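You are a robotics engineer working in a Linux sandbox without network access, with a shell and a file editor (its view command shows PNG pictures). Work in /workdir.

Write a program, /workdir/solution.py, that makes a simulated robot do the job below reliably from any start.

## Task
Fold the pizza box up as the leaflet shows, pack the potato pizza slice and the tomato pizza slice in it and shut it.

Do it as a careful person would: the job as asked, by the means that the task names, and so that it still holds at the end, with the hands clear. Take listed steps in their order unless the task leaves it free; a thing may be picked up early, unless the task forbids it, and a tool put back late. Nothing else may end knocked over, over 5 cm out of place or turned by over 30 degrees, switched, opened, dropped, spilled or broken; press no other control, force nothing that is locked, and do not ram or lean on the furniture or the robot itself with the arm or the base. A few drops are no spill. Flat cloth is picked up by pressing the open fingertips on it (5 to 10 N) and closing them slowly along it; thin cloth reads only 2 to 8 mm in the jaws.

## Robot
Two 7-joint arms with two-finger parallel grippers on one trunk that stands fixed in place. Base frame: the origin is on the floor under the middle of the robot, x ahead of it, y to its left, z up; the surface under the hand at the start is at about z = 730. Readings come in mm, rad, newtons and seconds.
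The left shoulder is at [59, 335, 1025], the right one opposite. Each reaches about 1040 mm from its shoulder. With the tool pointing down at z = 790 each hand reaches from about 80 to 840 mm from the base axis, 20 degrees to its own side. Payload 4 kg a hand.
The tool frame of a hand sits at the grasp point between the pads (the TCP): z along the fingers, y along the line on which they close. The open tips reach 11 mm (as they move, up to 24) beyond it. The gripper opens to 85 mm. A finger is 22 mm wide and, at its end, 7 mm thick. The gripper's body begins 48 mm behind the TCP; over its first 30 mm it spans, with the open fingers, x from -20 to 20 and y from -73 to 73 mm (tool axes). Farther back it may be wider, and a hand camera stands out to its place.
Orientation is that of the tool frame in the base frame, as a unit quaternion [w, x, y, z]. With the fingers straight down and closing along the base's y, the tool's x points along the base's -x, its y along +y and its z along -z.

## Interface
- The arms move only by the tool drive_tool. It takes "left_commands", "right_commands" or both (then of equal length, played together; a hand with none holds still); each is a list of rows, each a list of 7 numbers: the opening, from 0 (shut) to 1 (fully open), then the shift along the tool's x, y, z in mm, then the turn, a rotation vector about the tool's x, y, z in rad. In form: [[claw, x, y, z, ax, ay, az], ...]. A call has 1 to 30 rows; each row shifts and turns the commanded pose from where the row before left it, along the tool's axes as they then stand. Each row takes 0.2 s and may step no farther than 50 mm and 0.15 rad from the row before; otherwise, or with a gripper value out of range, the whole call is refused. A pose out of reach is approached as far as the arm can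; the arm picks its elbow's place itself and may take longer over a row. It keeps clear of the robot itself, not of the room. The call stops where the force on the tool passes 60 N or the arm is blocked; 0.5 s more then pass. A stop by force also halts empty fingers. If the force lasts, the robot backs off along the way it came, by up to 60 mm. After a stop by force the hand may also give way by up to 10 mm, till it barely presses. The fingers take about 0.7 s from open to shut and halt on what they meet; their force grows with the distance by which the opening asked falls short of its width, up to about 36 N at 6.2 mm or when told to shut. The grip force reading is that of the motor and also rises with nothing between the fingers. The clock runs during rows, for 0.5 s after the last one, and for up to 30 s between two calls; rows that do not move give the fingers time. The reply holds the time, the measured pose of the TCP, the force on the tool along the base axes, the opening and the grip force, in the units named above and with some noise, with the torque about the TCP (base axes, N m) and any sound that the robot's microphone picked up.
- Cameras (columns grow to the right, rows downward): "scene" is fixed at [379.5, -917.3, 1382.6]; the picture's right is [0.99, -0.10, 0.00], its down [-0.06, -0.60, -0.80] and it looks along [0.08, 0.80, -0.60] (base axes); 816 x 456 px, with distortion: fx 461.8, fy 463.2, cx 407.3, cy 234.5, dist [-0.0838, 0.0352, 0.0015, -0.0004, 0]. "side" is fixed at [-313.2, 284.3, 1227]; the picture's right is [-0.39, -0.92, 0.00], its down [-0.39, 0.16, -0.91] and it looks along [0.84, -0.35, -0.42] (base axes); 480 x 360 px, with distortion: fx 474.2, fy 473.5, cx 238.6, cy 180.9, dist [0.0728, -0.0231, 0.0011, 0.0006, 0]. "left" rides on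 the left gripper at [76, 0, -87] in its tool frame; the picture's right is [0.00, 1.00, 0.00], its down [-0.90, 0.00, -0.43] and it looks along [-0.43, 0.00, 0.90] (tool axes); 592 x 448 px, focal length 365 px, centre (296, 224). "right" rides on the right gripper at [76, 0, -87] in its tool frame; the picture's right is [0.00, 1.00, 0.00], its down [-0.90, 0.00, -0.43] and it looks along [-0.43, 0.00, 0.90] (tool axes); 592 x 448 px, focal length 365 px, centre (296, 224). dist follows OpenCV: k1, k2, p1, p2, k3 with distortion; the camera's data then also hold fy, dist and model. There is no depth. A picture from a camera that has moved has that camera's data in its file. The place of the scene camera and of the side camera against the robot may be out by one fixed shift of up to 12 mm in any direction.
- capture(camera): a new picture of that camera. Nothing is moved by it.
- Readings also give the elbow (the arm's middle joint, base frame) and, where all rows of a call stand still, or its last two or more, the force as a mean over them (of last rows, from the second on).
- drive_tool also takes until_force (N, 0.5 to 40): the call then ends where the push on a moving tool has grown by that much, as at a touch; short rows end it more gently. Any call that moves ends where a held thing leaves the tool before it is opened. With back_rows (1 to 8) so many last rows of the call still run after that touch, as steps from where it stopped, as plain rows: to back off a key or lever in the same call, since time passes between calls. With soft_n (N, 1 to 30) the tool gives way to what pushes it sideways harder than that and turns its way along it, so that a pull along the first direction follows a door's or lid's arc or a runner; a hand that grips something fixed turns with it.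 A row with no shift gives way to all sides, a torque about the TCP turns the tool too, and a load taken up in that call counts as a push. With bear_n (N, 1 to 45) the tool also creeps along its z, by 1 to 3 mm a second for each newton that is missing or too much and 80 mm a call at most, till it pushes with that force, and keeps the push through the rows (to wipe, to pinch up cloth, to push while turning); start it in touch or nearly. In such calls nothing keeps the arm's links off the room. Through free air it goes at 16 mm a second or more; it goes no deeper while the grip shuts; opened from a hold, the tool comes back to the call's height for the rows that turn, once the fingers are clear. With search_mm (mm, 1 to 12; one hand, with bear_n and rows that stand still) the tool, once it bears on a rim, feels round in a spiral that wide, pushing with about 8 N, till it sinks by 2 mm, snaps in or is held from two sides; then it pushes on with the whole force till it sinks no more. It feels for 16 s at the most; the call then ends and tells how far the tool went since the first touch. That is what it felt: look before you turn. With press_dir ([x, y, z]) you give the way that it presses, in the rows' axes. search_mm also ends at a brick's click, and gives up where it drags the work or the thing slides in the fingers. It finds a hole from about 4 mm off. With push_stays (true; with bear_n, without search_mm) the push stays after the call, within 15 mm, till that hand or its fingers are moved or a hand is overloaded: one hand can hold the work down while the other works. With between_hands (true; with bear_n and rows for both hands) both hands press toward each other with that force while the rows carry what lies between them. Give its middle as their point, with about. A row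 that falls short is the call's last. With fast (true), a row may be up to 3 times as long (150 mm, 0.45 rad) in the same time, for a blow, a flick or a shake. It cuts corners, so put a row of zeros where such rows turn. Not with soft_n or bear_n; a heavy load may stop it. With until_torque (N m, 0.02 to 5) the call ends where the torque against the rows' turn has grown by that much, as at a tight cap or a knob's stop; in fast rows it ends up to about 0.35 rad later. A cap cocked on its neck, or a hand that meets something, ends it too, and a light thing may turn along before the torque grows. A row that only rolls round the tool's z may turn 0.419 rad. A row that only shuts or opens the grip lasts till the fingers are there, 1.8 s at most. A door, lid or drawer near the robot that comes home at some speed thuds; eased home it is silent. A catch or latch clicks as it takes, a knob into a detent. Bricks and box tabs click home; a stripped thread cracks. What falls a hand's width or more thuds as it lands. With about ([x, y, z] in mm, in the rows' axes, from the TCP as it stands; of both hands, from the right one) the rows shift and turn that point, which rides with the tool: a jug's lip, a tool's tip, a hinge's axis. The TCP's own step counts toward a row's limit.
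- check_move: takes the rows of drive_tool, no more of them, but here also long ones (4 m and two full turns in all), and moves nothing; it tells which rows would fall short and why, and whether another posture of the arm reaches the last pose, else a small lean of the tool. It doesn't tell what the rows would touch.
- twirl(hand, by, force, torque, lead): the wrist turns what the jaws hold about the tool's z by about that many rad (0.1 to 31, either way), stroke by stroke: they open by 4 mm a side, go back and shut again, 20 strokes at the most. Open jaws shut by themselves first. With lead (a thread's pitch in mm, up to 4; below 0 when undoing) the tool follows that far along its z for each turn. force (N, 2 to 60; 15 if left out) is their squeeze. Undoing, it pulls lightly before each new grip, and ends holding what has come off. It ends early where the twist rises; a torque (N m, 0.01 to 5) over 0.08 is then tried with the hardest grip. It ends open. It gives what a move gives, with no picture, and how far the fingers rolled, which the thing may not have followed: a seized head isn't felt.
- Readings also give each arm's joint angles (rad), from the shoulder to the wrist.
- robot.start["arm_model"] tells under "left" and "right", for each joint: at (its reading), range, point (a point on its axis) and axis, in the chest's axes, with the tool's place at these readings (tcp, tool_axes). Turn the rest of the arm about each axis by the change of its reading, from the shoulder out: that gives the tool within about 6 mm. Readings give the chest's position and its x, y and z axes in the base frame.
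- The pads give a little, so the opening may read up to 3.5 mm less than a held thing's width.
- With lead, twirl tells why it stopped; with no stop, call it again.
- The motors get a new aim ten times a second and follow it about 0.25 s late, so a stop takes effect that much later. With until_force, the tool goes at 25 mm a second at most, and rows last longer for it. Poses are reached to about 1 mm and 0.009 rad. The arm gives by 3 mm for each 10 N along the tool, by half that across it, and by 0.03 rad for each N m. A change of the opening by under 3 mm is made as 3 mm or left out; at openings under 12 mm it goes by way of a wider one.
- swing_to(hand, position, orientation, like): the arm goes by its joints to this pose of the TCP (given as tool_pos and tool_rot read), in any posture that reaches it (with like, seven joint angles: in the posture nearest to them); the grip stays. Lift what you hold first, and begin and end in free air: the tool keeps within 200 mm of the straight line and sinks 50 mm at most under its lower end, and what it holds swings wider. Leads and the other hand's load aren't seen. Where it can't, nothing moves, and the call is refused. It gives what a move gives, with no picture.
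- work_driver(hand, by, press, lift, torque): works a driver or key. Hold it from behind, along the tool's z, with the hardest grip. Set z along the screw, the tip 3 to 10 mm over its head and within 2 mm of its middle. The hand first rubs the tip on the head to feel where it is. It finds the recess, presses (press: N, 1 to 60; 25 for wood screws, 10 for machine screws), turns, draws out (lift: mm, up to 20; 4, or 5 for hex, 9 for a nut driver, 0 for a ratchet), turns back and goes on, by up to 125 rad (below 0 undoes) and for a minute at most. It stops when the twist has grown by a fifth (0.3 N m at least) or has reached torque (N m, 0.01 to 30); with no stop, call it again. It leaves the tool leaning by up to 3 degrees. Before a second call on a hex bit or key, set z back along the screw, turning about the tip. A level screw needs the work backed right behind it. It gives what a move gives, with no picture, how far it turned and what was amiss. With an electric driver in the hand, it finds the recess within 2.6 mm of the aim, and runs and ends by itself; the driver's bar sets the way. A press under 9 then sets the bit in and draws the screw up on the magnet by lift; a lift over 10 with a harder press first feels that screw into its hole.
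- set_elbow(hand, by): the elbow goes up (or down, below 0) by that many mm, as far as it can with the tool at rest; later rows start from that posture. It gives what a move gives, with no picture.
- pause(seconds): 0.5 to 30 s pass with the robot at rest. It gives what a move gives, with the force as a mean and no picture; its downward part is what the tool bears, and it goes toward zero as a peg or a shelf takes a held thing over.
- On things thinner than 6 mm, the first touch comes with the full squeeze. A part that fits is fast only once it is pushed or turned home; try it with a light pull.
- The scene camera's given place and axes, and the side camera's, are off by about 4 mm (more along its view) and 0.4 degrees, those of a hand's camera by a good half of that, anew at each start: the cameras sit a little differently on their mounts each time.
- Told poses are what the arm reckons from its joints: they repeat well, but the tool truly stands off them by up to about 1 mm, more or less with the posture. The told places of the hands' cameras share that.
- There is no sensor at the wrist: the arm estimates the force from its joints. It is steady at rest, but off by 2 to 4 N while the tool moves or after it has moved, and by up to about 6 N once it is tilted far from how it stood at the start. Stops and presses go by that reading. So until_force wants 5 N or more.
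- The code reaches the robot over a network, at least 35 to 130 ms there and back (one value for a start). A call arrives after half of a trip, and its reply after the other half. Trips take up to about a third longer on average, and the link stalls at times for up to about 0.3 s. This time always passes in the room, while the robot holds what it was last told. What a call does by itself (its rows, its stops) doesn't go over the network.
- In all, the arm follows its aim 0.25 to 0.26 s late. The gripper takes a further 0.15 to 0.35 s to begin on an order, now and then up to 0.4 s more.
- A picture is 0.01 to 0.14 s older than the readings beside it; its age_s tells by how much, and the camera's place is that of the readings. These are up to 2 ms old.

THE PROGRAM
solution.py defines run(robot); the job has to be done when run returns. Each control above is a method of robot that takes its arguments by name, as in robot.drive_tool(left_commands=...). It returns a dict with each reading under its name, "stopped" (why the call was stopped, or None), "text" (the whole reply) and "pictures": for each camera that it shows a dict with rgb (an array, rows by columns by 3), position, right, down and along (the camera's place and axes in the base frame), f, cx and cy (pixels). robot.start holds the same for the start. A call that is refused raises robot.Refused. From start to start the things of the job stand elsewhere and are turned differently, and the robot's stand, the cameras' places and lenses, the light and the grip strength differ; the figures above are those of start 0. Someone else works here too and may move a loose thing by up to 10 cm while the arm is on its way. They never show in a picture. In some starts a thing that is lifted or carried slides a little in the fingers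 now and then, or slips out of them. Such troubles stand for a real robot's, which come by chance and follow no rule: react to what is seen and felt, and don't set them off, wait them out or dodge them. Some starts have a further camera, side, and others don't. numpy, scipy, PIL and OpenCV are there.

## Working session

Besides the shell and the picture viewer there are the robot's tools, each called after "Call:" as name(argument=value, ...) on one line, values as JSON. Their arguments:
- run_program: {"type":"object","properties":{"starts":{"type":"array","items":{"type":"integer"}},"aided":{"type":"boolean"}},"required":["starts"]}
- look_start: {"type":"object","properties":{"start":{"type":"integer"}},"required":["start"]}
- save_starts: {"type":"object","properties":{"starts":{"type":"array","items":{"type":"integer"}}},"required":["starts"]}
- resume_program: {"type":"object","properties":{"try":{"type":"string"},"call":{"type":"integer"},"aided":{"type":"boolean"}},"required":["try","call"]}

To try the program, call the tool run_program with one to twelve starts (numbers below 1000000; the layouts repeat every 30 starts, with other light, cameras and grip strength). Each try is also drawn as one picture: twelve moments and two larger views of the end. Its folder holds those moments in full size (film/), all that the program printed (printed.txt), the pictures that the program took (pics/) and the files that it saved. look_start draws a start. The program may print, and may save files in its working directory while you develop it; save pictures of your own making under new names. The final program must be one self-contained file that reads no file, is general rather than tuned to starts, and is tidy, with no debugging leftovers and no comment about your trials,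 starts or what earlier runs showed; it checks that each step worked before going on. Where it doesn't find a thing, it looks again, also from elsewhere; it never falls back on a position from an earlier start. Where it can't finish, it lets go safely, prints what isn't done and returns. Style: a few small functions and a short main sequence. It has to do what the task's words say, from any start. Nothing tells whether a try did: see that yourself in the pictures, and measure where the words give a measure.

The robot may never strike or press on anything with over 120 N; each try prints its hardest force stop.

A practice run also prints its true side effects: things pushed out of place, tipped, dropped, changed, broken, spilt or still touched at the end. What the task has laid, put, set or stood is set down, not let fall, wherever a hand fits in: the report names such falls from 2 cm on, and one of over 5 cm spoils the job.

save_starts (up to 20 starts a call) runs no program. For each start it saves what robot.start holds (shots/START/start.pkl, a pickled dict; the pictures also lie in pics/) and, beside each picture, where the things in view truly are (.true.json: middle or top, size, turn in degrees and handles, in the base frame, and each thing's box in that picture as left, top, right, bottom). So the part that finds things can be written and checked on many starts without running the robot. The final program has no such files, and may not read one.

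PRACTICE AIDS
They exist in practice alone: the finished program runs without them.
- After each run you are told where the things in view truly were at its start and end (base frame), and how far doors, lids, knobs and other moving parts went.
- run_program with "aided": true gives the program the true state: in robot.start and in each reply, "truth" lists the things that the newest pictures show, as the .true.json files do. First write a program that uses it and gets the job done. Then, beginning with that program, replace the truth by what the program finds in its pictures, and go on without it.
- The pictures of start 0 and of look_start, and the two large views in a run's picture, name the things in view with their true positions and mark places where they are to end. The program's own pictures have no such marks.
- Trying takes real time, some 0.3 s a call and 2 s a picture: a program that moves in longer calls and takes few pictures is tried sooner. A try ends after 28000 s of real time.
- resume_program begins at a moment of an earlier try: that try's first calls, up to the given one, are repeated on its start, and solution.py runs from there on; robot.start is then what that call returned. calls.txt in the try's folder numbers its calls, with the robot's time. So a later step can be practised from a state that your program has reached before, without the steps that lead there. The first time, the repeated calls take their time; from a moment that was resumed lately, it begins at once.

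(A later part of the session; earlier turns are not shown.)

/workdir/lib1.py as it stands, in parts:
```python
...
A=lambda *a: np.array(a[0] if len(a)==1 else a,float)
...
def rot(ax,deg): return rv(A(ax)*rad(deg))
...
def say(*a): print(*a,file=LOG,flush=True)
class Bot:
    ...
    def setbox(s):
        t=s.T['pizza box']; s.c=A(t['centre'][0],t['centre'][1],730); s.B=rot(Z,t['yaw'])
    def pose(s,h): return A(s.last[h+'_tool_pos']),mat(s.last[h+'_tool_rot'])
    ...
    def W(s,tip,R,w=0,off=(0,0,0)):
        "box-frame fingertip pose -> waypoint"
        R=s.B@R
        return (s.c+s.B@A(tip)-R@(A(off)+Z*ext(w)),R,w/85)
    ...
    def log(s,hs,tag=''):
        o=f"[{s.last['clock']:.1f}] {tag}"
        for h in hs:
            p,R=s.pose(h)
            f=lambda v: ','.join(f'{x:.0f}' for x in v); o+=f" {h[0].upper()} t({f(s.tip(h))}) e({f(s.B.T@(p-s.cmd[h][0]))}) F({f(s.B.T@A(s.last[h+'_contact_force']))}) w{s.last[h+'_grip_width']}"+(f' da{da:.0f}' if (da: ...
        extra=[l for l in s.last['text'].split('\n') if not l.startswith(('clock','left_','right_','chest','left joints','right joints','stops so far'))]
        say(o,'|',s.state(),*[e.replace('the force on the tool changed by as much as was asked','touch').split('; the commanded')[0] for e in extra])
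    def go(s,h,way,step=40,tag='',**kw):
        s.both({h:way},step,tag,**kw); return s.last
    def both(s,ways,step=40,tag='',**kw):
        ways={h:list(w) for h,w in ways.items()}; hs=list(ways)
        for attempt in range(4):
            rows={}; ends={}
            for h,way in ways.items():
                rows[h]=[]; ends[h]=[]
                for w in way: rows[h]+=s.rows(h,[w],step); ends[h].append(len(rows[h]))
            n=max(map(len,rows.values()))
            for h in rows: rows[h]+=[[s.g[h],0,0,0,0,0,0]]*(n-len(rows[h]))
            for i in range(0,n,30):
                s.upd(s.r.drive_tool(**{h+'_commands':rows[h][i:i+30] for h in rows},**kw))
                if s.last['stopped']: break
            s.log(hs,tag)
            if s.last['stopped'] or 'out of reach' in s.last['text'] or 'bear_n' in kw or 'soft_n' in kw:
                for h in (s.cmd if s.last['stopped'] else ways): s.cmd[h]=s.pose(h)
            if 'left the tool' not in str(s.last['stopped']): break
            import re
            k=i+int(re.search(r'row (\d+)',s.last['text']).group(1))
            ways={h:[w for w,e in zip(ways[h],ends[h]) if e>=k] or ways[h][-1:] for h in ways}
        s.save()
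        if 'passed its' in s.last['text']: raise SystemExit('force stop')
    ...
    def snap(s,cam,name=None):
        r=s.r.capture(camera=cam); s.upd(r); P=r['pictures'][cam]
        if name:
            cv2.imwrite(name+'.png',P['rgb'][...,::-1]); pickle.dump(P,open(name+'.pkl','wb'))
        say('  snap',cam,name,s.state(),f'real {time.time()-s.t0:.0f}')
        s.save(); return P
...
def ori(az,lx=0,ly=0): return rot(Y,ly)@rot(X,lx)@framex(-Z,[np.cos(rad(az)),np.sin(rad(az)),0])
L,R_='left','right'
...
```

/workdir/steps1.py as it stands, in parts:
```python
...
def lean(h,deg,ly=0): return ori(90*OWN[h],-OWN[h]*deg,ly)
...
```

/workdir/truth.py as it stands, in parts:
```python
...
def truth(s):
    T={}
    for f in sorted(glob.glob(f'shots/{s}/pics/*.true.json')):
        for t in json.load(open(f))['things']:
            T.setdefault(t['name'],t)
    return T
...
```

View /workdir/v/m.png

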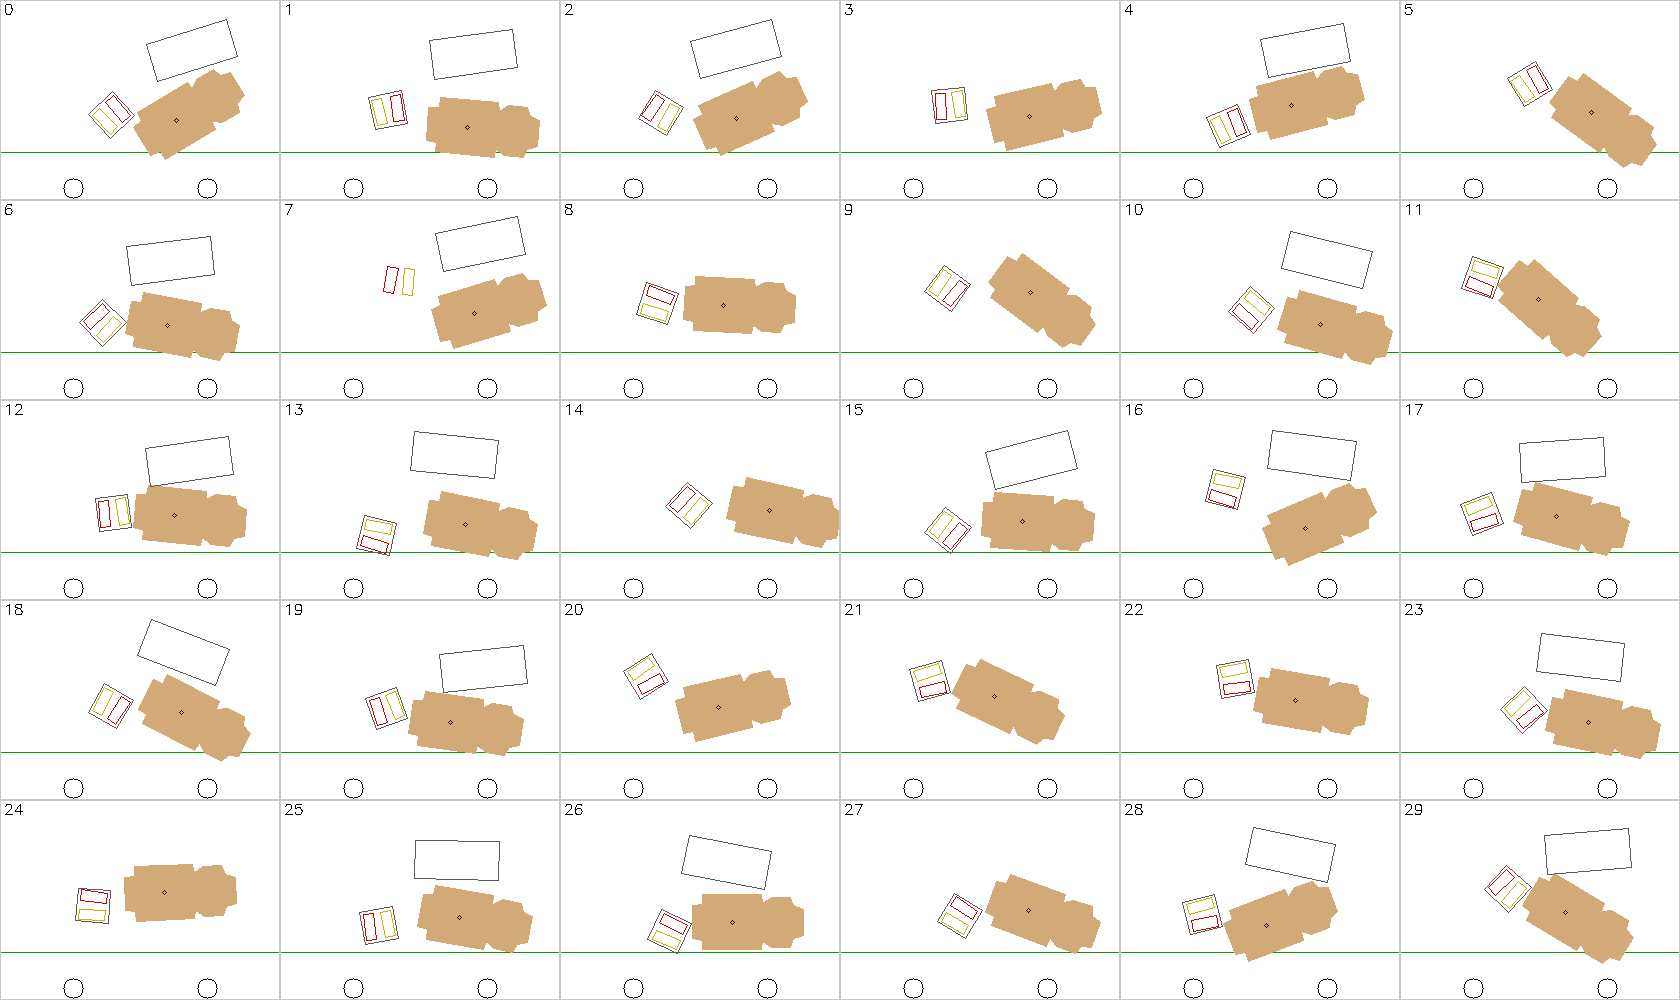

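```bash
cd /workdir; python - <<'E'
import pickle
from truth import truth
for s in range(30):
    T=truth(s); d=pickle.load(open(f'shots/{s}/start.pkl','rb')); b=T['pizza box']
    print(s,b['centre'],b['size'],b['yaw'],T['potato pizza slice']['size'],T['potato pizza slice']['centre'],T.get('pizza box leaflet',{}).get('size'),d['chest position'],d['left_tool_pos'],d['right_tool_pos'],d['left_joint angles'][6],d['right_joint angles'][6],round(d['pictures']['left']['f']),len(d['pictures']))
E
cat > main1.py <<'E'
def run(robot):
    b=Bot(robot); views=[]
    def take(h,tag):
        P=b.snap(h); views.append(dict(P,hand=h,tag=tag,tool=b.pose(h),truth=dict(b.T))); pickle.dump(views,open('views.pkl','wb'))
    b.B=rot(Z,180)
    for a in (0,90,180,270):
        b.both({L:[(A(470,170,1080),b.B@ori(a),0)],R_:[(A(470,-300,1080),b.B@ori(-a),0)]},tag='survey')
        take(L,f'far{a}'); take(R_,f'far{a}')
    b.setbox(); yaw=b.T['pizza box']['yaw']%360
    H=ori(90)
    b.go(R_,[b.W((0,70,200),H,40)]); take(R_,'near')
    b.go(R_,[b.W((0,70,8),H,40)]); b.go(R_,[b.W((0,70,-5),H,40)],4,tag='press')
    c0=b.c.copy(); c1=c0+A(0,-30,0); way=[]
    for t in np.linspace(0,1,8)[1:]:
        b.c=c0+(c1-c0)*t; b.B=rot(Z,yaw+(185-yaw)*t*0.5); way.append(b.W((0,70,-5),H,40))
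    b.go(R_,way,15,tag='drag'); say('want',yaw+(185-yaw)*.5)
    b.go(R_,[b.W((0,70,8),H,40),b.W((0,70,200),H,0)]); take(R_,'after')
    b.go(R_,[b.W((0,70,15),H,0)])
    b.both({L:[b.W((0,-100,200),lean(L,30),0),b.W((0,-50,20),lean(L,30),0)]}); b.go(L,[b.W((0,-50,-10),lean(L,30),0)],5,tag='anchor')
    b.go(R_,[b.W((0,70,-10),H,0)],5,until_force=6); say(b.last['text'])
    b.log([L,R_]); b.go(L,[b.W((0,-50,100),lean(L,30),0)]);b.go(R_,[b.W((0,70,100),H,0)])
E
python - <<'E'
s=open('/workdir/lib1.py').read()
s=s.replace("for h in (s.cmd if s.last['stopped'] else ways)","for h in ways")
open('/workdir/lib1.py','w').write(s)
E
cat lib1.py steps1.py main1.py > solution.py
```

```text
0 [398.0, -179.0, 731.0] [173.0, 183.0, 3.0] -149.0 [52.0, 130.0, 24.0] [396.0, 178.0, 754.0] [420.0, 193.0, 265.0] [0.1, -0.0, 1024.8] [508.5, 191.9, 1030.4] [495.7, -221.8, 1029.5] 2.595 2.452 365 4
1 [366.0, -233.0, 731.0] [173.0, 183.0, 3.0] 175.0 [52.0, 130.0, 24.0] [443.0, 205.0, 754.0] [420.0, 193.0, 265.0] [0.1, 0.2, 1024.8] [448.5, 99.6, 1062.1] [475.9, -341.8, 1043.3] 2.471 2.62 365 4
2 [411.0, -180.0, 731.0] [173.0, 183.0, 3.0] -156.0 [52.0, 130.0, 24.0] [416.0, 159.0, 754.0] [420.0, 193.0, 265.0] [-0.0, 0.1, 1024.8] [420.3, 186.9, 1067.8] [509.3, -189.6, 1004.9] 2.641 2.457 365 4
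3 [418.0, -243.0, 731.0] [173.0, 183.0, 3.0] -167.0 [52.0, 130.0, 24.0] [481.0, 109.0, 754.0] None [-0.0, 0.0, 1025.0] [436.4, 145.1, 1047.0] [482.3, -250.7, 987.8] 2.449 2.574 365 4
4 [474.0, -157.0, 731.0] [173.0, 183.0, 3.0] -165.0 [52.0, 130.0, 24.0] [354.0, 201.0, 754.0] [420.0, 193.0, 265.0] [-0.1, 0.0, 1024.9] [433.3, 153.8, 1065.7] [539.2, -319.5, 987.6] 2.52 2.609 365 4
5 [438.0, -254.0, 731.0] [173.0, 183.0, 3.0] 144.0 [52.0, 130.0, 24.0] [558.0, 90.0, 754.0] None [0.0, -0.1, 1024.9] [456.0, 58.8, 1005.6] [498.2, -335.5, 983.0] 2.339 -2.859 365 4
6 [377.0, -134.0, 731.0] [173.0, 183.0, 3.0] 169.0 [52.0, 130.0, 24.0] [356.0, 158.0, 754.0] [420.0, 193.0, 265.0] [0.1, 0.0, 1024.7] [474.8, 265.3, 1029.4] [523.7, -143.5, 973.9] 2.187 2.505 365 4
7 [433.0, -268.0, 731.0] [173.0, 183.0, 3.0] -163.0 [52.0, 130.0, 24.0] [592.0, 60.0, 754.0] [420.0, 193.0, 265.0] [0.1, 0.0, 1024.7] [471.5, 566.6, 1011.8] [502.5, -374.3, 964.3] -2.386 -2.625 365 4
8 [477.0, -117.0, 731.0] [173.0, 183.0, 3.0] 177.0 [52.0, 130.0, 24.0] [441.0, 232.0, 754.0] None [0.1, 0.0, 1024.7] [510.8, 184.9, 962.3] [518.2, -163.6, 993.7] 2.484 2.449 365 4
9 [538.0, -248.0, 731.0] [173.0, 183.0, 3.0] 144.0 [52.0, 130.0, 24.0] [588.0, 201.0, 754.0] None [-0.0, -0.0, 1024.9] [450.2, 96.4, 1029.4] [476.2, -261.3, 1056.0] 2.438 2.428 365 4
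10 [380.0, -301.0, 731.0] [173.0, 183.0, 3.0] 164.0 [52.0, 130.0, 24.0] [487.0, 15.0, 754.0] [420.0, 193.0, 265.0] [-0.0, 0.1, 1024.8] [374.6, 32.5, 1037.9] [494.0, -385.8, 990.3] 2.358 -2.642 365 4
11 [505.0, 9.0, 731.0] [173.0, 183.0, 3.0] 139.0 [52.0, 130.0, 24.0] [655.0, 275.0, 754.0] None [-0.0, 0.0, 1024.6] [453.5, 381.0, 1044.8] [374.0, -42.3, 1029.9] -2.611 2.353 365 4
12 [425.0, -170.0, 731.0] [173.0, 183.0, 3.0] 174.0 [52.0, 130.0, 24.0] [445.0, 90.0, 754.0] [420.0, 193.0, 265.0] [-0.0, 0.1, 1024.8] [525.8, 137.3, 1003.7] [550.7, -244.6, 974.2] 2.512 2.529 365 4
13 [381.0, -224.0, 731.0] [173.0, 183.0, 3.0] 169.0 [52.0, 130.0, 24.0] [368.0, 209.0, 754.0] [420.0, 193.0, 265.0] [-0.1, 0.1, 1024.8] [430.0, 161.7, 1062.3] [471.9, -269.6, 1013.0] 2.538 2.33 365 4
14 [449.0, -344.0, 731.0] [173.0, 183.0, 3.0] 168.0 [52.0, 130.0, 24.0] [447.0, 23.0, 754.0] None [-0.1, -0.2, 1024.8] [456.8, 54.6, 1018.4] [432.0, -517.3, 1072.3] 2.403 -2.473 365 4
15 [393.0, -208.0, 731.0] [173.0, 183.0, 3.0] 176.0 [52.0, 130.0, 24.0] [379.0, 197.0, 754.0] [420.0, 193.0, 265.0] [0.0, -0.1, 1024.8] [450.3, 94.2, 1045.5] [500.2, -377.3, 1044.1] 2.445 -2.704 365 4
16 [359.0, -224.0, 731.0] [173.0, 183.0, 3.0] -157.0 [52.0, 130.0, 24.0] [598.0, 166.0, 754.0] [420.0, 193.0, 265.0] [-0.1, -0.2, 1024.7] [517.5, 165.6, 980.4] [483.9, -247.2, 1027.9] 2.583 2.361 365 4
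17 [422.0, -81.0, 731.0] [173.0, 183.0, 3.0] 165.0 [52.0, 130.0, 24.0] [474.0, 309.0, 754.0] [420.0, 193.0, 265.0] [0.1, -0.1, 1024.7] [474.0, 265.1, 1033.7] [450.2, -92.7, 1035.0] 2.192 2.435 365 4
18 [440.0, -203.0, 731.0] [173.0, 183.0, 3.0] 153.0 [52.0, 130.0, 24.0] [494.0, 187.0, 754.0] [420.0, 193.0, 265.0] [-0.2, -0.0, 1024.8] [513.2, 179.0, 1037.4] [521.6, -251.7, 1027.3] 2.361 2.546 365 4
19 [390.0, -150.0, 731.0] [173.0, 183.0, 3.0] 172.0 [52.0, 130.0, 24.0] [475.0, 126.0, 754.0] [420.0, 193.0, 265.0] [-0.1, -0.0, 1024.8] [476.0, 261.8, 1002.5] [501.9, -210.8, 999.3] 2.541 2.436 365 4
20 [463.0, -88.0, 731.0] [173.0, 183.0, 3.0] -167.0 [52.0, 130.0, 24.0] [658.0, 297.0, 754.0] None [0.1, -0.2, 1024.8] [544.7, 310.7, 982.9] [443.9, -119.3, 1058.0] -2.684 2.447 365 4
21 [520.0, -71.0, 731.0] [173.0, 183.0, 3.0] 154.0 [52.0, 130.0, 24.0] [639.0, 263.0, 754.0] None [0.0, 0.0, 1024.6] [474.4, 265.3, 1032.5] [448.1, -103.1, 1039.0] 2.552 2.417 365 4
22 [500.0, -177.0, 731.0] [173.0, 183.0, 3.0] 171.0 [52.0, 130.0, 24.0] [652.0, 134.0, 754.0] None [-0.1, 0.0, 1024.8] [504.7, 200.4, 1029.7] [492.1, -231.3, 1026.3] 2.611 2.452 365 4
23 [390.0, -239.0, 731.0] [173.0, 183.0, 3.0] 168.0 [52.0, 130.0, 24.0] [486.0, 115.0, 754.0] [420.0, 193.0, 265.0] [-0.1, 0.1, 1024.7] [528.7, 126.6, 1010.8] [490.3, -436.0, 988.4] 2.475 -2.564 365 4
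24 [539.0, -120.0, 731.0] [173.0, 183.0, 3.0] -178.0 [52.0, 130.0, 24.0] [428.0, 242.0, 754.0] None [-0.2, 0.0, 1024.7] [491.7, 231.4, 1066.7] [502.7, -207.1, 1034.2] 2.805 2.431 365 4
25 [415.0, -196.0, 731.0] [173.0, 183.0, 3.0] 170.0 [52.0, 130.0, 24.0] [382.0, 163.0, 754.0] [420.0, 193.0, 265.0] [0.2, 0.0, 1024.9] [494.0, 225.8, 1066.9] [504.3, -202.7, 1017.4] 2.793 2.471 365 4
26 [391.0, -158.0, 731.0] [173.0, 183.0, 3.0] -180.0 [52.0, 130.0, 24.0] [302.0, 172.0, 754.0] [420.0, 193.0, 265.0] [-0.1, -0.0, 1024.9] [434.7, 148.4, 1056.4] [480.5, -254.2, 1013.0] 2.503 2.592 365 4
27 [451.0, -241.0, 731.0] [173.0, 183.0, 3.0] 160.0 [52.0, 130.0, 24.0] [384.0, 127.0, 754.0] None [0.0, 0.1, 1024.9] [536.4, 86.0, 1022.4] [519.5, -444.8, 1005.1] 2.463 -2.508 365 4
28 [377.0, -30.0, 731.0] [173.0, 183.0, 3.0] -159.0 [52.0, 130.0, 24.0] [472.0, 300.0, 754.0] [420.0, 193.0, 265.0] [0.1, -0.1, 1025.0] [515.2, 358.1, 1018.0] [525.2, -134.9, 1018.2] -2.724 2.494 365 4
29 [442.0, -124.0, 731.0] [173.0, 183.0, 3.0] 149.0 [52.0, 130.0, 24.0] [528.0, 131.0, 754.0] [420.0, 193.0, 265.0] [0.1, -0.0, 1024.9] [504.1, 203.5, 997.1] [501.0, -212.2, 1053.1] 2.564 2.552 365 4
```

Call:
run_program(starts=[5,12,14,16], aided=true)

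```text
start 5: the program ran to its end; ended at 31 s after 28 calls; force stops 0; side effects: none; picture: runs/040_start5/film.png
truly, at the start (base frame, mm): pizza box middle [438.0, -254.0, 731.0], turned 144.0 degrees; potato pizza slice middle [558.0, 90.0, 754.0], turned -56.0 degrees; pizza box inside top [437.0, -255.0, 733.0], turned 144.0 degrees; tomato pizza slice middle [606.0, 14.0, 754.0], turned -61.0 degrees; pizza box left side middle [529.0, -319.0, 731.0], turned to -0.0 degrees (shut 90.0, open 0.0); pizza box left back ear middle [461.0, -413.0, 731.0], turned to 0.0 degrees (shut 90.0, open 0.0); pizza box back wall middle [370.0, -349.0, 731.0], turned to -0.0 degrees (shut 90.0, open 0.0); pizza box left front ear middle [597.0, -223.0, 731.0], turned to -0.0 degrees (shut 90.0, open 0.0); small serving board middle [582.0, 52.0, 736.0], turned -58.0 degrees; pizza box front wall middle [506.0, -159.0, 731.0], turned to -0.0 degrees (shut 90.0, open 0.0); pizza box right front ear middle [415.0, -94.0, 731.0], turned to -0.0 degrees (shut 90.0, open 0.0); pizza box wall top middle [522.0, -136.0, 731.0], turned to -0.0 degrees (shut 90.0, open 0.0); pizza box left lid wing middle [386.0, -502.0, 731.0], turned to 0.0 degrees (shut 90.0, open 0.0); pizza box right side middle [347.0, -189.0, 731.0], turned to 0.0 degrees (shut 90.0, open 0.0); pizza box inner wall middle [538.0, -113.0, 731.0], turned to 0.0 degrees (shut 90.0, open 0.0); pizza box lid middle [305.0, -440.0, 731.0], turned to 0.0 degrees (shut 90.0, open 0.0)
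truly, at the end (base frame, mm): pizza box middle [447.0, -286.0, 731.0], turned 150.0 degrees; potato pizza slice middle [558.0, 90.0, 754.0], turned -56.0 degrees; pizza box inside top [446.0, -288.0, 733.0], turned 150.0 degrees; tomato pizza slice middle [606.0, 14.0, 754.0], turned -61.0 degrees; pizza box back wall middle [389.0, -388.0, 732.0], turned to 0.0 degrees (shut 90.0, open 0.0); pizza box left back ear middle [486.0, -443.0, 732.0], turned to 0.5 degrees (shut 90.0, open 0.0); pizza box left side middle [544.0, -342.0, 732.0], turned to 0.4 degrees (shut 90.0, open 0.0); pizza box right back ear middle [292.0, -332.0, 732.0], turned to 0.3 degrees (shut 90.0, open 0.0); pizza box right side middle [350.0, -231.0, 732.0], turned to 0.3 degrees (shut 90.0, open 0.0); pizza box lid middle [333.0, -484.0, 732.0], turned to -0.0 degrees (shut 90.0, open 0.0); pizza box left lid wing middle [420.0, -538.0, 732.0], turned to 0.0 degrees (shut 90.0, open 0.0); pizza box front wall middle [505.0, -185.0, 732.0], turned to 0.0 degrees (shut 90.0, open 0.0); pizza box right lid wing middle [244.0, -437.0, 732.0], turned to 0.0 degrees (shut 90.0, open 0.0); pizza box left front ear middle [602.0, -240.0, 732.0], turned to 0.2 degrees (shut 90.0, open 0.0); pizza box wall top middle [519.0, -160.0, 732.0], turned to -0.0 degrees (shut 90.0, open 0.0); pizza box right front ear middle [409.0, -129.0, 732.0], turned to 0.2 degrees (shut 90.0, open 0.0)
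truly, parts that move: pizza box left side turns from 90 (shut) to 0 (open) degrees: -0 at the start, -0 to 0.4 on the way, 0.4 at the end; pizza box left back ear turns from 90 (shut) to 0 (open) degrees: 0 at the start, 0 to 0.5 on the way, 0.5 at the end; pizza box back wall turns from 90 (shut) to 0 (open) degrees: -0 at the start, -0 to 0.1 on the way, 0 at the end; pizza box left front ear turns from 90 (shut) to 0 (open) degrees: -0 at the start, -0 to 0.2 on the way, 0.2 at the end; pizza box front wall turns from 90 (shut) to 0 (open) degrees: -0 at the start, -0 to -0 on the way, 0 at the end; pizza box right front ear turns from 90 (shut) to 0 (open) degrees: -0 at the start, -0 to 0.2 on the way, 0.2 at the end; pizza box wall top turns from 90 (shut) to 0 (open) degrees: -0 at the start, -0 to -0 on the way, -0 at the end; pizza box left lid wing turns from 90 (shut) to 0 (open) degrees: 0 at the start, 0 to 0 on the way, 0 at the end

start 12: the program ran to its end; ended at 28 s after 26 calls; force stops 0; side effects: none; picture: runs/040_start12/film.png
truly, at the start (base frame, mm): pizza box middle [425.0, -170.0, 731.0], turned 174.0 degrees; potato pizza slice middle [445.0, 90.0, 754.0], turned 99.0 degrees; pizza box inside top [425.0, -172.0, 733.0], turned 174.0 degrees; tomato pizza slice middle [433.0, 179.0, 754.0], turned 94.0 degrees; pizza box leaflet middle [696.0, -245.0, 863.0], turned -82.0 degrees; pizza box left back ear middle [525.0, -297.0, 731.0], turned to 0.0 degrees (shut 90.0, open 0.0); pizza box left side middle [536.0, -181.0, 731.0], turned to 0.0 degrees (shut 90.0, open 0.0); small serving board middle [439.0, 135.0, 736.0], turned 97.0 degrees; pizza box back wall middle [414.0, -287.0, 731.0], turned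 to -0.0 degrees (shut 90.0, open 0.0); pizza box left lid wing middle [503.0, -411.0, 731.0], turned to 0.0 degrees (shut 90.0, open 0.0); pizza box left front ear middle [548.0, -65.0, 731.0], turned to -0.0 degrees (shut 90.0, open 0.0); pizza box inner wall middle [442.0, 2.0, 731.0], turned to 0.0 degrees (shut 90.0, open 0.0); pizza box lid middle [403.0, -398.0, 731.0], turned to 0.0 degrees (shut 90.0, open 0.0); pizza box front wall middle [437.0, -54.0, 731.0], turned to -0.0 degrees (shut 90.0, open 0.0); pizza box wall top middle [440.0, -26.0, 731.0], turned to -0.0 degrees (shut 90.0, open 0.0); pizza box right back ear middle [303.0, -275.0, 731.0], turned to 0.0 degrees (shut 90.0, open 0.0)
truly, at the end (base frame, mm): pizza box middle [427.0, -199.0, 731.0], turned 178.0 degrees; potato pizza slice middle [445.0, 90.0, 754.0], turned 99.0 degrees; pizza box inside top [427.0, -201.0, 733.0], turned 178.0 degrees; tomato pizza slice middle [433.0, 179.0, 754.0], turned 94.0 degrees; pizza box back wall middle [424.0, -316.0, 732.0], turned to 0.0 degrees (shut 90.0, open 0.0); pizza box front wall middle [430.0, -82.0, 732.0], turned to 0.2 degrees (shut 90.0, open 0.0); pizza box wall top middle [431.0, -54.0, 732.0], turned to 0.0 degrees (shut 90.0, open 0.0); pizza box right back ear middle [312.0, -312.0, 732.0], turned to 0.3 degrees (shut 90.0, open 0.0); pizza box left back ear middle [535.0, -318.0, 732.0], turned to 0.2 degrees (shut 90.0, open 0.0); pizza box inner wall middle [432.0, -26.0, 732.0], turned to 0.0 degrees (shut 90.0, open 0.0); pizza box right side middle [315.0, -196.0, 732.0], turned to 0.2 degrees (shut 90.0, open 0.0); pizza box left side middle [539.0, -202.0, 732.0], turned to 0.2 degrees (shut 90.0, open 0.0); pizza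 box right front ear middle [319.0, -78.0, 732.0], turned to 0.0 degrees (shut 90.0, open 0.0); pizza box left front ear middle [542.0, -85.0, 732.0], turned to 0.0 degrees (shut 90.0, open 0.0); pizza box lid middle [420.0, -427.0, 732.0], turned to -0.0 degrees (shut 90.0, open 0.0); pizza box right lid wing middle [319.0, -428.0, 732.0], turned to 0.0 degrees (shut 90.0, open 0.0)
truly, parts that move: pizza box left back ear turns from 90 (shut) to 0 (open) degrees: 0 at the start, 0 to 0.2 on the way, 0.2 at the end; pizza box left side turns from 90 (shut) to 0 (open) degrees: 0 at the start, 0 to 0.2 on the way, 0.2 at the end; pizza box back wall turns from 90 (shut) to 0 (open) degrees: -0 at the start, -0 to 0.1 on the way, 0 at the end; pizza box left lid wing turns from 90 (shut) to 0 (open) degrees: 0 at the start, 0 to 0 on the way, 0 at the end; pizza box left front ear turns from 90 (shut) to 0 (open) degrees: -0 at the start, -0 to -0 on the way, 0 at the end; pizza box inner wall turns from 90 (shut) to 0 (open) degrees: 0 at the start, 0 to 0 on the way, 0 at the end; pizza box lid turns from 90 (shut) to 0 (open) degrees: 0 at the start, -0.1 to 0 on the way, -0 at the end; pizza box front wall turns from 90 (shut) to 0 (open) degrees: -0 at the start, -0 to 0.2 on the way, 0.2 at the end

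start 14: the program ran to its end; ended at 33 s after 28 calls; force stops 0; side effects: none; picture: runs/040_start14/film.png
truly, at the start (base frame, mm): pizza box middle [449.0, -344.0, 731.0], turned 168.0 degrees; potato pizza slice middle [447.0, 23.0, 754.0], turned 51.0 degrees; pizza box inside top [449.0, -346.0, 733.0], turned 168.0 degrees; tomato pizza slice middle [506.0, 91.0, 754.0], turned 46.0 degrees; small serving board middle [476.0, 57.0, 736.0], turned 49.0 degrees; pizza box lid middle [402.0, -567.0, 731.0], turned to 0.0 degrees (shut 90.0, open 0.0); pizza box back wall middle [425.0, -458.0, 731.0], turned to -0.0 degrees (shut 90.0, open 0.0); pizza box left lid wing middle [500.0, -592.0, 731.0], turned to 0.0 degrees (shut 90.0, open 0.0); pizza box left back ear middle [534.0, -481.0, 731.0], turned to 0.0 degrees (shut 90.0, open 0.0); pizza box right lid wing middle [302.0, -549.0, 731.0], turned to 0.0 degrees (shut 90.0, open 0.0); pizza box inner wall middle [485.0, -175.0, 731.0], turned to 0.0 degrees (shut 90.0, open 0.0); pizza box right back ear middle [316.0, -434.0, 731.0], turned to 0.0 degrees (shut 90.0, open 0.0); pizza box lid flap middle [379.0, -672.0, 731.0], turned to 0.0 degrees (shut 90.0, open 0.0); pizza box wall top middle [479.0, -202.0, 731.0], turned to -0.0 degrees (shut 90.0, open 0.0); pizza box left side middle [558.0, -367.0, 731.0], turned to 0.0 degrees (shut 90.0, open 0.0); pizza box right front ear middle [364.0, -206.0, 731.0], turned to -0.0 degrees (shut 90.0, open 0.0)
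truly, at the end (base frame, mm): pizza box middle [452.0, -371.0, 731.0], turned 173.0 degrees; potato pizza slice middle [447.0, 23.0, 754.0], turned 51.0 degrees; pizza box inside top [452.0, -373.0, 733.0], turned 173.0 degrees; tomato pizza slice middle [506.0, 91.0, 754.0], turned 46.0 degrees; pizza box back wall middle [437.0, -487.0, 732.0], turned to 0.0 degrees (shut 90.0, open 0.0); pizza box left back ear middle [548.0, -501.0, 732.0], turned to 0.1 degrees (shut 90.0, open 0.0); pizza box right back ear middle [327.0, -472.0, 732.0], turned to 0.2 degrees (shut 90.0, open 0.0); pizza box left side middle [563.0, -385.0, 732.0], turned to 0.2 degrees (shut 90.0, open 0.0); pizza box right side middle [341.0, -357.0, 732.0], turned to 0.2 degrees (shut 90.0, open 0.0); pizza box lid middle [423.0, -597.0, 732.0], turned to -0.0 degrees (shut 90.0, open 0.0); pizza box inner wall middle [474.0, -199.0, 732.0], turned to -0.0 degrees (shut 90.0, open 0.0); pizza box left lid wing middle [523.0, -614.0, 732.0], turned to 0.0 degrees (shut 90.0, open 0.0); pizza box right lid wing middle [322.0, -588.0, 732.0], turned to 0.0 degrees (shut 90.0, open 0.0); pizza box front wall middle [467.0, -255.0, 732.0], turned to 0.0 degrees (shut 90.0, open 0.0); pizza box wall top middle [471.0, -227.0, 732.0], turned to -0.0 degrees (shut 90.0, open 0.0); pizza box left front ear middle [578.0, -269.0, 732.0], turned to -0.0 degrees (shut 90.0, open 0.0)
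truly, parts that move: pizza box lid turns from 90 (shut) to 0 (open) degrees: 0 at the start, -0.1 to 0 on the way, -0 at the end; pizza box back wall turns from 90 (shut) to 0 (open) degrees: -0 at the start, -0 to 0.1 on the way, 0 at the end; pizza box left lid wing turns from 90 (shut) to 0 (open) degrees: 0 at the start, 0 to 0 on the way, 0 at the end; pizza box left back ear turns from 90 (shut) to 0 (open) degrees: 0 at the start, 0 to 0.1 on the way, 0.1 at the end; pizza box right lid wing turns from 90 (shut) to 0 (open) degrees: 0 at the start, 0 to 0 on the way, 0 at the end; pizza box inner wall turns from 90 (shut) to 0 (open) degrees: 0 at the start, 0 to 0 on the way, -0 at the end; pizza box right back ear turns from 90 (shut) to 0 (open) degrees: 0 at the start, 0 to 0.2 on the way, 0.2 at the end; pizza box lid flap turns from 90 (shut) to 0 (open) degrees: 0 at the start, 0 to 0 on the way, 0 at the end

start 16: the program ran to its end; ended at 30 s after 26 calls; force stops 0; side effects: none; picture: runs/040_start16/film.png
truly, at the start (base frame, mm): pizza box middle [359.0, -224.0, 731.0], turned -157.0 degrees; potato pizza slice middle [598.0, 166.0, 754.0], turned 168.0 degrees; pizza box inside top [359.0, -226.0, 733.0], turned -157.0 degrees; tomato pizza slice middle [511.0, 188.0, 754.0], turned 163.0 degrees; small serving board middle [554.0, 177.0, 736.0], turned 166.0 degrees; pizza box left back ear middle [507.0, -287.0, 731.0], turned to 0.0 degrees (shut 90.0, open 0.0); pizza box left side middle [461.0, -180.0, 731.0], turned to 0.0 degrees (shut 90.0, open 0.0); pizza box back wall middle [405.0, -331.0, 731.0], turned to -0.0 degrees (shut 90.0, open 0.0); pizza box leaflet middle [727.0, -257.0, 863.0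], turned -98.0 degrees; pizza box left lid wing middle [544.0, -396.0, 731.0], turned to 0.0 degrees (shut 90.0, open 0.0); pizza box left front ear middle [415.0, -72.0, 731.0], turned to -0.0 degrees (shut 90.0, open 0.0); pizza box lid middle [449.0, -434.0, 731.0], turned to 0.0 degrees (shut 90.0, open 0.0); pizza box front wall middle [312.0, -117.0, 731.0], turned to -0.0 degrees (shut 90.0, open 0.0); pizza box right back ear middle [302.0, -375.0, 731.0], turned to 0.0 degrees (shut 90.0, open 0.0); pizza box right side middle [256.0, -268.0, 731.0], turned to 0.0 degrees (shut 90.0, open 0.0); pizza box wall top middle [301.0, -91.0, 731.0], turned to -0.0 degrees (shut 90.0, open 0.0)
truly, at the end (base frame, mm): pizza box middle [359.0, -252.0, 731.0], turned -161.0 degrees; potato pizza slice middle [598.0, 166.0, 754.0], turned 168.0 degrees; pizza box inside top [360.0, -254.0, 733.0], turned -161.0 degrees; tomato pizza slice middle [511.0, 188.0, 754.0], turned 163.0 degrees; pizza box back wall middle [397.0, -363.0, 732.0], turned to 0.0 degrees (shut 90.0, open 0.0); pizza box front wall middle [322.0, -141.0, 732.0], turned to 0.0 degrees (shut 90.0, open 0.0); pizza box wall top middle [313.0, -114.0, 732.0], turned to 0.0 degrees (shut 90.0, open 0.0); pizza box right back ear middle [291.0, -398.0, 732.0], turned to 0.2 degrees (shut 90.0, open 0.0); pizza box left back ear middle [502.0, -327.0, 732.0], turned to 0.3 degrees (shut 90.0, open 0.0); pizza box right side middle [254.0, -288.0, 732.0], turned to 0.3 degrees (shut 90.0, open 0.0); pizza box inner wall middle [304.0, -88.0, 732.0], turned to 0.0 degrees (shut 90.0, open 0.0); pizza box left front ear middle [428.0, -105.0, 732.0], turned to 0.0 degrees (shut 90.0, open 0.0); pizza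 box left side middle [465.0, -216.0, 732.0], turned to 0.3 degrees (shut 90.0, open 0.0); pizza box right front ear middle [216.0, -176.0, 732.0], turned to -0.0 degrees (shut 90.0, open 0.0); pizza box lid middle [432.0, -468.0, 732.0], turned to -0.0 degrees (shut 90.0, open 0.0); pizza box right lid wing middle [337.0, -504.0, 732.0], turned to 0.0 degrees (shut 90.0, open 0.0)
truly, parts that move: pizza box left back ear turns from 90 (shut) to 0 (open) degrees: 0 at the start, 0 to 0.3 on the way, 0.3 at the end; pizza box left side turns from 90 (shut) to 0 (open) degrees: 0 at the start, 0 to 0.3 on the way, 0.3 at the end; pizza box back wall turns from 90 (shut) to 0 (open) degrees: -0 at the start, -0 to 0.1 on the way, 0 at the end; pizza box left lid wing turns from 90 (shut) to 0 (open) degrees: 0 at the start, 0 to 0 on the way, 0 at the end; pizza box left front ear turns from 90 (shut) to 0 (open) degrees: -0 at the start, -0 to -0 on the way, 0 at the end; pizza box lid turns from 90 (shut) to 0 (open) degrees: 0 at the start, -0.1 to 0 on the way, -0 at the end; pizza box front wall turns from 90 (shut) to 0 (open) degrees: -0 at the start, -0 to -0 on the way, 0 at the end; pizza box right back ear turns from 90 (shut) to 0 (open) degrees: 0 at the start, 0 to 0.2 on the way, 0.2 at the end
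```

```bash
cd /workdir; ls -d runs/04*; ./lg 040 420; for r in 041 042 043; do ./lg $r | grep -A2 press; done
```

```text
runs/040_start12
runs/040_start14
runs/040_start16
runs/040_start5
[1.4] survey L t(-469,-171,1057) e(1,-1,0) F(0,1,-1) w0.0 R t(-470,299,1057) e(0,-1,0) F(2,-0,-2) w0.0 |-438,254,731 y144
[4.1] survey L t(-470,-170,1056) e(0,0,-0) F(-1,-1,0) w0.0 da22 R t(-470,300,1056) e(0,-0,-0) F(1,-2,-1) w0.0 da39 |-438,254,731 y144 right hand out of reach, approached as far as the arm can: row 3 (row 3: joint 6, 7 at its end (1 is at the shoulder); short by 1.0 mm and 0.297 rad)
[5.2] survey L t(-470,-170,1056) e(0,0,-0) F(-1,0,-0) w0.0 da104 R t(-469,301,1056) e(1,1,-0) F(1,-2,-1) w0.0 da129 |-438,254,731 y144 right hand out of reach, approached as far as the arm can: row 1 (row 1: joint 6, 7 at its end (1 is at the shoulder); short by 1.0 mm and 0.122 rad)
[10.5] survey L t(-468,-170,1055) e(2,1,-2) F(-1,-0,1) w0.0 da18 R t(-470,299,1056) e(1,-1,-0) F(1,-2,-0) w0.0 |-438,254,731 y144 left hand out of reach, approached as far as the arm can: row 20 (row 20: joint 6, 7 at its end (1 is at the shoulder); short by 1.0 mm and 0.14 rad)
[12.2]  R t(0,71,200) e(0,1,-0) F(0,-2,-0) w40.0 |0,0,1 y144
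[13.9]  R t(1,71,7) e(1,1,-1) F(2,-1,-0) w40.0 |0,0,1 y144
[15.2] press R t(0,71,3) e(0,1,7) F(3,-1,19) w42.0 |0,0,1 y144
[17.2] drag R t(3,67,2) e(3,-2,7) F(5,-6,20) w42.4 |-9,-1,1 y150
want 164.5
[18.3]  R t(1,70,66) e(1,0,-134) F(1,-1,-2) w0.0 |-9,-0,1 y150 stopped in row 3 (right hand): the held thing left the tool
[19.6]  R t(-0,71,200) e(-0,0,0) F(0,-0,-2) w0.0 |-9,-0,1 y150
[21.2]  R t(0,70,15) e(0,0,0) F(1,-3,1) w0.0 |-9,-0,1 y150
[22.9]  L t(54,-294,269) e(55,-238,252) F(-1,0,0) w0.0 da26 |-9,-0,1 y150 left hand out of reach, approached as far as the arm can: row 5 (row 5: joint 6, 7 at its end (1 is at the shoulder); short by 25.0 mm and 0.052 rad)
[28.0] anchor L t(46,-252,215) e(48,-197,228) F(-1,1,1) w0.0 da22 |-9,-0,1 y150 left hand out of reach, approached as far as the arm can: row 2 (row 2: joint 6, 7 at its end (1 is at the shoulder); short by 6.0 mm and 0.017 rad)
[29.4]  R t(0,69,3) e(0,-1,13) F(1,-1,0) w0.0 |-9,-0,1 y150 stopped in row 4 (right hand): touch
clock: 29.4
left_tool_pos: [461.2, -22.4, 967.9]
left_tool_rot: [0.091, 0.69, 0.71, -0.11]
left_contact_force: [0.9, -1.2, 1.1]
left_moment: [0.25, 0.23, 0.0]
left_grip_width: 0.0
left_gripper_force: 20.5
left_joint angles: [0.136, 1.534, -2.325, 1.478, 1.593, 2.04, 3.063]
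left_elbow: [479.0, 288.9, 1045.1]
right_tool_pos: [419.4, -350.8, 756.4]
right_tool_rot: [-0.001, -0.605, 0.797, 0.001]
right_contact_force: [-0.6, 1.7, 0.2]
right_moment: [-0.11, 0.01, 0.0]
right_grip_width: 0.0
right_gripper_force: 15.2
right_joint angles: [0.627, 0.892, 1.035, 2.171, -1.152, 0.82, -0.66]
right_elbow: [333.0, -142.9, 1284.9]
right joints allow a turn about the tool's z of: [2.443, -5.934]
chest position: [0.0, -0.1, 1024.9]
chest axes: [[1.0, 0.0, 0.0], [0.0, 1.0, 0.0], [0.0, 0.0, 1.0]]
stopped in row 4 (right hand): the force on the tool changed by as much as was asked; the commanded pose now lies on the row's line, as far along as the tool got
[29.4]  L t(46,-252,215) e(0,0,0) F(-1,1,1) w0.0 R t(0,69,3) e(0,0,0) F(1,-1,0) w0.0 |-9,-0,1 y150 stopped in row 4 (right hand): touch
[30.2]  L t(46,-244,211) e(48,-189,113) F(-1,1,1) w0.0 da21 |-9,-0,1 y150 left hand out of reach, approached as far as the arm can: row 1 (row 1: joint 6, 7 at its end (1 is at the shoulder); short by 30.0 mm and 0.052 rad)
[31.3]  R t(0,70,100) e(1,0,-0) F(1,-1,-2) w0.0 |-9,-0,1 y150
15:59ls: cannot access '/workdir/runs/041*': No such file or directory
cut: /log.txt: No such file or directory
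ls: cannot access '/workdir/runs/042*': No such file or directory
cut: /log.txt: No such file or directory
ls: cannot access '/workdir/runs/043*': No such file or directory
cut: /log.txt: No such file or directory
```

```bash
cd /workdir; cat > lg <<'E'
#!/bin/bash
d=$(ls -dt /workdir/runs/${1:-}* | head -1); cut -c1-${2:-200} $d/log.txt | grep -v '  snap' | sed 's/ |  box=/ |/; s/out of reach, approached as far as the arm can/OOR/; s/(1 is at the shoulder)//'
E
for r in 12 14 16; do ./lg 040_start$r 300 | grep -E "survey|anchor|joint angles|allow" | sed 's/F([^)]*)//g'; done; python - <<'E'
import pickle,numpy as np
np.set_printoptions(suppress=True,precision=2,linewidth=200)
for s in range(30):
    d=pickle.load(open(f'shots/{s}/start.pkl','rb')); print(s,np.array(d['left_joint angles']),np.array(d['right_joint angles']))
print(d['arm_model']['left']['range'], [k for k in d])
E
```

```text
[1.4] survey L t(-470,-170,1056) e(-0,0,-0)  w0.0 R t(-470,301,1057) e(0,1,0)  w0.0 |-425,170,731 y174
[3.5] survey L t(-470,-170,1057) e(-0,-0,0)  w0.0 R t(-470,299,1057) e(0,-1,0)  w0.0 |-425,170,731 y174
[5.6] survey L t(-470,-170,1056) e(0,-0,-1)  w0.0 R t(-470,300,1057) e(-0,0,0)  w0.0 |-425,170,731 y174
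[7.8] survey L t(-470,-170,1056) e(-0,0,-0)  w0.0 R t(-470,300,1056) e(-0,0,0)  w0.0 |-425,170,731 y174
[23.8] anchor L t(-2,-50,7) e(-2,0,17)  w0.0 |-2,-1,1 y178
left_joint angles: [1.346, 1.22, 1.168, 1.761, -1.798, 1.328, -1.107]
right_joint angles: [0.805, 0.857, 0.958, 2.142, -1.096, 0.77, -0.682]
right joints allow a turn about the tool's z of: [2.269, -5.934]
[2.6] survey L t(-470,-170,1057) e(0,0,0)  w0.0 R t(-469,302,1057) e(1,2,0)  w0.0 |-449,344,731 y168
[5.4] survey L t(-470,-170,1057) e(-0,0,0)  w0.0 da22 R t(-469,301,1056) e(1,2,-1)  w0.0 da39 |-449,344,731 y168 right hand OOR: row 3 (row 3: joint 6, 7 at its end ; short by 1.0 mm and 0.297 rad)
[6.3] survey L t(-470,-170,1057) e(-0,-0,0)  w0.0 da105 R t(-469,303,1056) e(1,2,-1)  w0.0 da129 |-449,344,731 y168 right hand OOR: row 1 (row 1: joint 6, 7 at its end ; short by 1.0 mm and 0.122 rad)
[12.2] survey L t(-470,-170,1056) e(0,-0,-0)  w0.0 da19 R t(-469,299,1055) e(1,-1,-1)  w0.0 |-449,344,731 y168 left hand OOR: row 19 (row 19: joint 6, 7 at its end ; short by 1.0 mm and 0.052 rad)
[29.8] anchor L t(1,-213,193) e(1,-160,205)  w0.0 da11 |-3,-3,1 y173
left_joint angles: [0.278, 1.489, -2.11, 1.307, 1.639, 1.73, 3.061]
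right_joint angles: [0.305, 0.867, 0.908, 2.035, -1.021, 0.784, -0.389]
right joints allow a turn about the tool's z of: [2.793, -5.411]
[1.2] survey L t(-470,-171,1057) e(0,-1,0)  w0.0 R t(-470,300,1057) e(-0,0,0)  w0.0 |-359,224,731 y-157
[3.2] survey L t(-470,-170,1057) e(0,-0,0)  w0.0 R t(-470,300,1056) e(-0,0,-0)  w0.0 |-359,224,731 y-157
[5.4] survey L t(-470,-170,1057) e(-0,-0,0)  w0.0 R t(-470,300,1057) e(-0,-0,0)  w0.0 |-359,224,731 y-157
[7.7] survey L t(-471,-170,1057) e(-1,0,0)  w0.0 R t(-470,300,1057) e(-0,-0,0)  w0.0 |-359,224,731 y-157
[25.7] anchor L t(-2,-49,8) e(-2,1,18)  w0.0 |-1,-3,1 y-161
left_joint angles: [1.185, 0.845, 0.302, 1.88, -1.84, 0.379, -1.1]
right_joint angles: [0.668, 0.787, 0.93, 2.314, -1.18, 0.665, -0.147]
right joints allow a turn about the tool's z of: [2.967, -5.76]
0 [-0.11  0.48 -0.65  1.39  0.29  1.37  2.6 ] [-0.41  0.56 -1.09  1.46  0.5   1.42  2.45]
1 [ 0.25  0.38 -0.43  1.38  0.15  1.42  2.47] [-0.82  0.58 -1.33  1.53  0.57  1.47  2.62]
2 [-0.04  0.23 -0.54  1.56  0.12  1.38  2.64] [-0.23  0.57 -0.89  1.44  0.45  1.35  2.46]
3 [-0.07  0.36 -0.74  1.52  0.25  1.36  2.45] [-0.42  0.49 -0.91  1.61  0.4   1.24  2.57]
4 [-0.02  0.31 -0.64  1.49  0.18  1.4   2.52] [-0.58  0.69 -1.1   1.44  0.61  1.38  2.61]
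5 [ 0.28  0.49 -0.51  1.41  0.24  1.3   2.34] [ 0.46  0.41  0.68  1.63 -0.27  1.2  -2.86]
6 [ 2.42 -0.83  1.45  1.6   0.82  1.64  2.19] [ 0.04  0.58 -0.57  1.4   0.32  1.25  2.5 ]
7 [-0.14  0.46  0.6   1.45 -0.26  1.32 -2.39] [ 0.51  0.51  0.93  1.66 -0.43  1.2  -2.62]
8 [-0.15  0.57 -0.74  1.52  0.4   1.21  2.48] [-0.12  0.59 -0.79  1.4   0.41  1.32  2.45]
9 [ 0.24  0.4  -0.46  1.45  0.18  1.33  2.44] [-0.62  0.59 -1.35  1.48  0.58  1.52  2.43]
10 [ 0.69  0.31 -0.09  1.51  0.03  1.32  2.36] [ 0.49  0.45  0.92  1.63 -0.37  1.25 -2.64]
11 [ 0.74  0.38  1.23  1.64 -0.36  1.39 -2.61] [ 0.63  0.3  -0.15  1.55  0.05  1.29  2.35]
12 [ 0.06  0.56 -0.58  1.32  0.3   1.34  2.51] [-0.34  0.68 -0.94  1.4   0.55  1.33  2.53]
13 [-0.05  0.3  -0.64  1.52  0.18  1.39  2.54] [-0.67  0.69 -1.43  1.6   0.69  1.46  2.33]
14 [ 0.39  0.46 -0.34  1.38  0.15  1.33  2.4 ] [ 0.06  0.29  0.72  1.5  -0.19  1.43 -2.47]
15 [ 0.25  0.4  -0.45  1.4   0.17  1.38  2.44] [ 0.51  0.42  0.93  1.49 -0.34  1.41 -2.7 ]
16 [ 0.04  0.53 -0.5   1.44  0.26  1.24  2.58] [-0.56  0.65 -1.33  1.51  0.63  1.47  2.36]
17 [ 2.42 -0.82  1.45  1.59  0.82  1.64  2.19] [ 0.24  0.41 -0.46  1.43  0.18  1.35  2.44]
18 [-0.27  0.64 -1.09  1.33  0.56  1.5   2.36] [-0.42  0.59 -1.02  1.39  0.5   1.44  2.55]
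19 [-0.52  0.51 -1.05  1.61  0.46  1.3   2.54] [-0.34  0.58 -1.    1.5   0.5   1.33  2.44]
20 [ 0.66  0.63  1.08  1.48 -0.56  1.36 -2.68] [ 0.09  0.37 -0.6   1.43  0.21  1.41  2.45]
21 [-0.56  0.5  -1.11  1.54  0.45  1.39  2.55] [ 0.15  0.41 -0.57  1.44  0.22  1.36  2.42]
22 [-0.14  0.46 -0.66  1.41  0.29  1.36  2.61] [-0.45  0.56 -1.12  1.48  0.51  1.41  2.45]
23 [ 0.06  0.59 -0.62  1.28  0.34  1.38  2.48] [ 0.31  0.44  0.82  1.61 -0.34  1.24 -2.56]
24 [-0.03  0.35 -0.37  1.4   0.12  1.42  2.81] [-0.35  0.58 -1.07  1.41  0.51  1.44  2.43]
25 [-0.02  0.36 -0.37  1.38  0.13  1.43  2.79] [-0.29  0.55 -0.94  1.44  0.45  1.37  2.47]
26 [-0.01  0.33 -0.64  1.5   0.2   1.38  2.5 ] [-0.45  0.47 -0.94  1.57  0.39  1.31  2.59]
27 [ 0.2   0.62 -0.52  1.15  0.29  1.44  2.46] [ 0.32  0.53  0.93  1.47 -0.43  1.35 -2.51]
28 [ 0.52  0.47  0.91  1.5  -0.37  1.35 -2.72] [ 0.04  0.56 -0.62  1.28  0.33  1.39  2.49]
29 [-0.18  0.5  -0.72  1.49  0.34  1.28  2.56] [-0.28  0.49 -0.89  1.37  0.38  1.45  2.55]
[[-3.05433, 3.05433], [-2.19911, 2.19911], [-3.05433, 3.05433], [0.03491, 2.53073], [-3.05433, 3.05433], [-2.04204, 2.04204], [-3.05433, 3.05433]] ['stopped', 'text', 'clock', 'left_tool_pos', 'left_tool_rot', 'left_contact_force', 'left_moment', 'left_grip_width', 'left_gripper_force', 'left_joint angles', 'left_elbow', 'right_tool_pos', 'right_tool_rot', 'right_contact_force', 'right_moment', 'right_grip_width', 'right_gripper_force', 'right_joint angles', 'right_elbow', 'chest position', 'chest axes', 'pictures', 'arm_model']
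```

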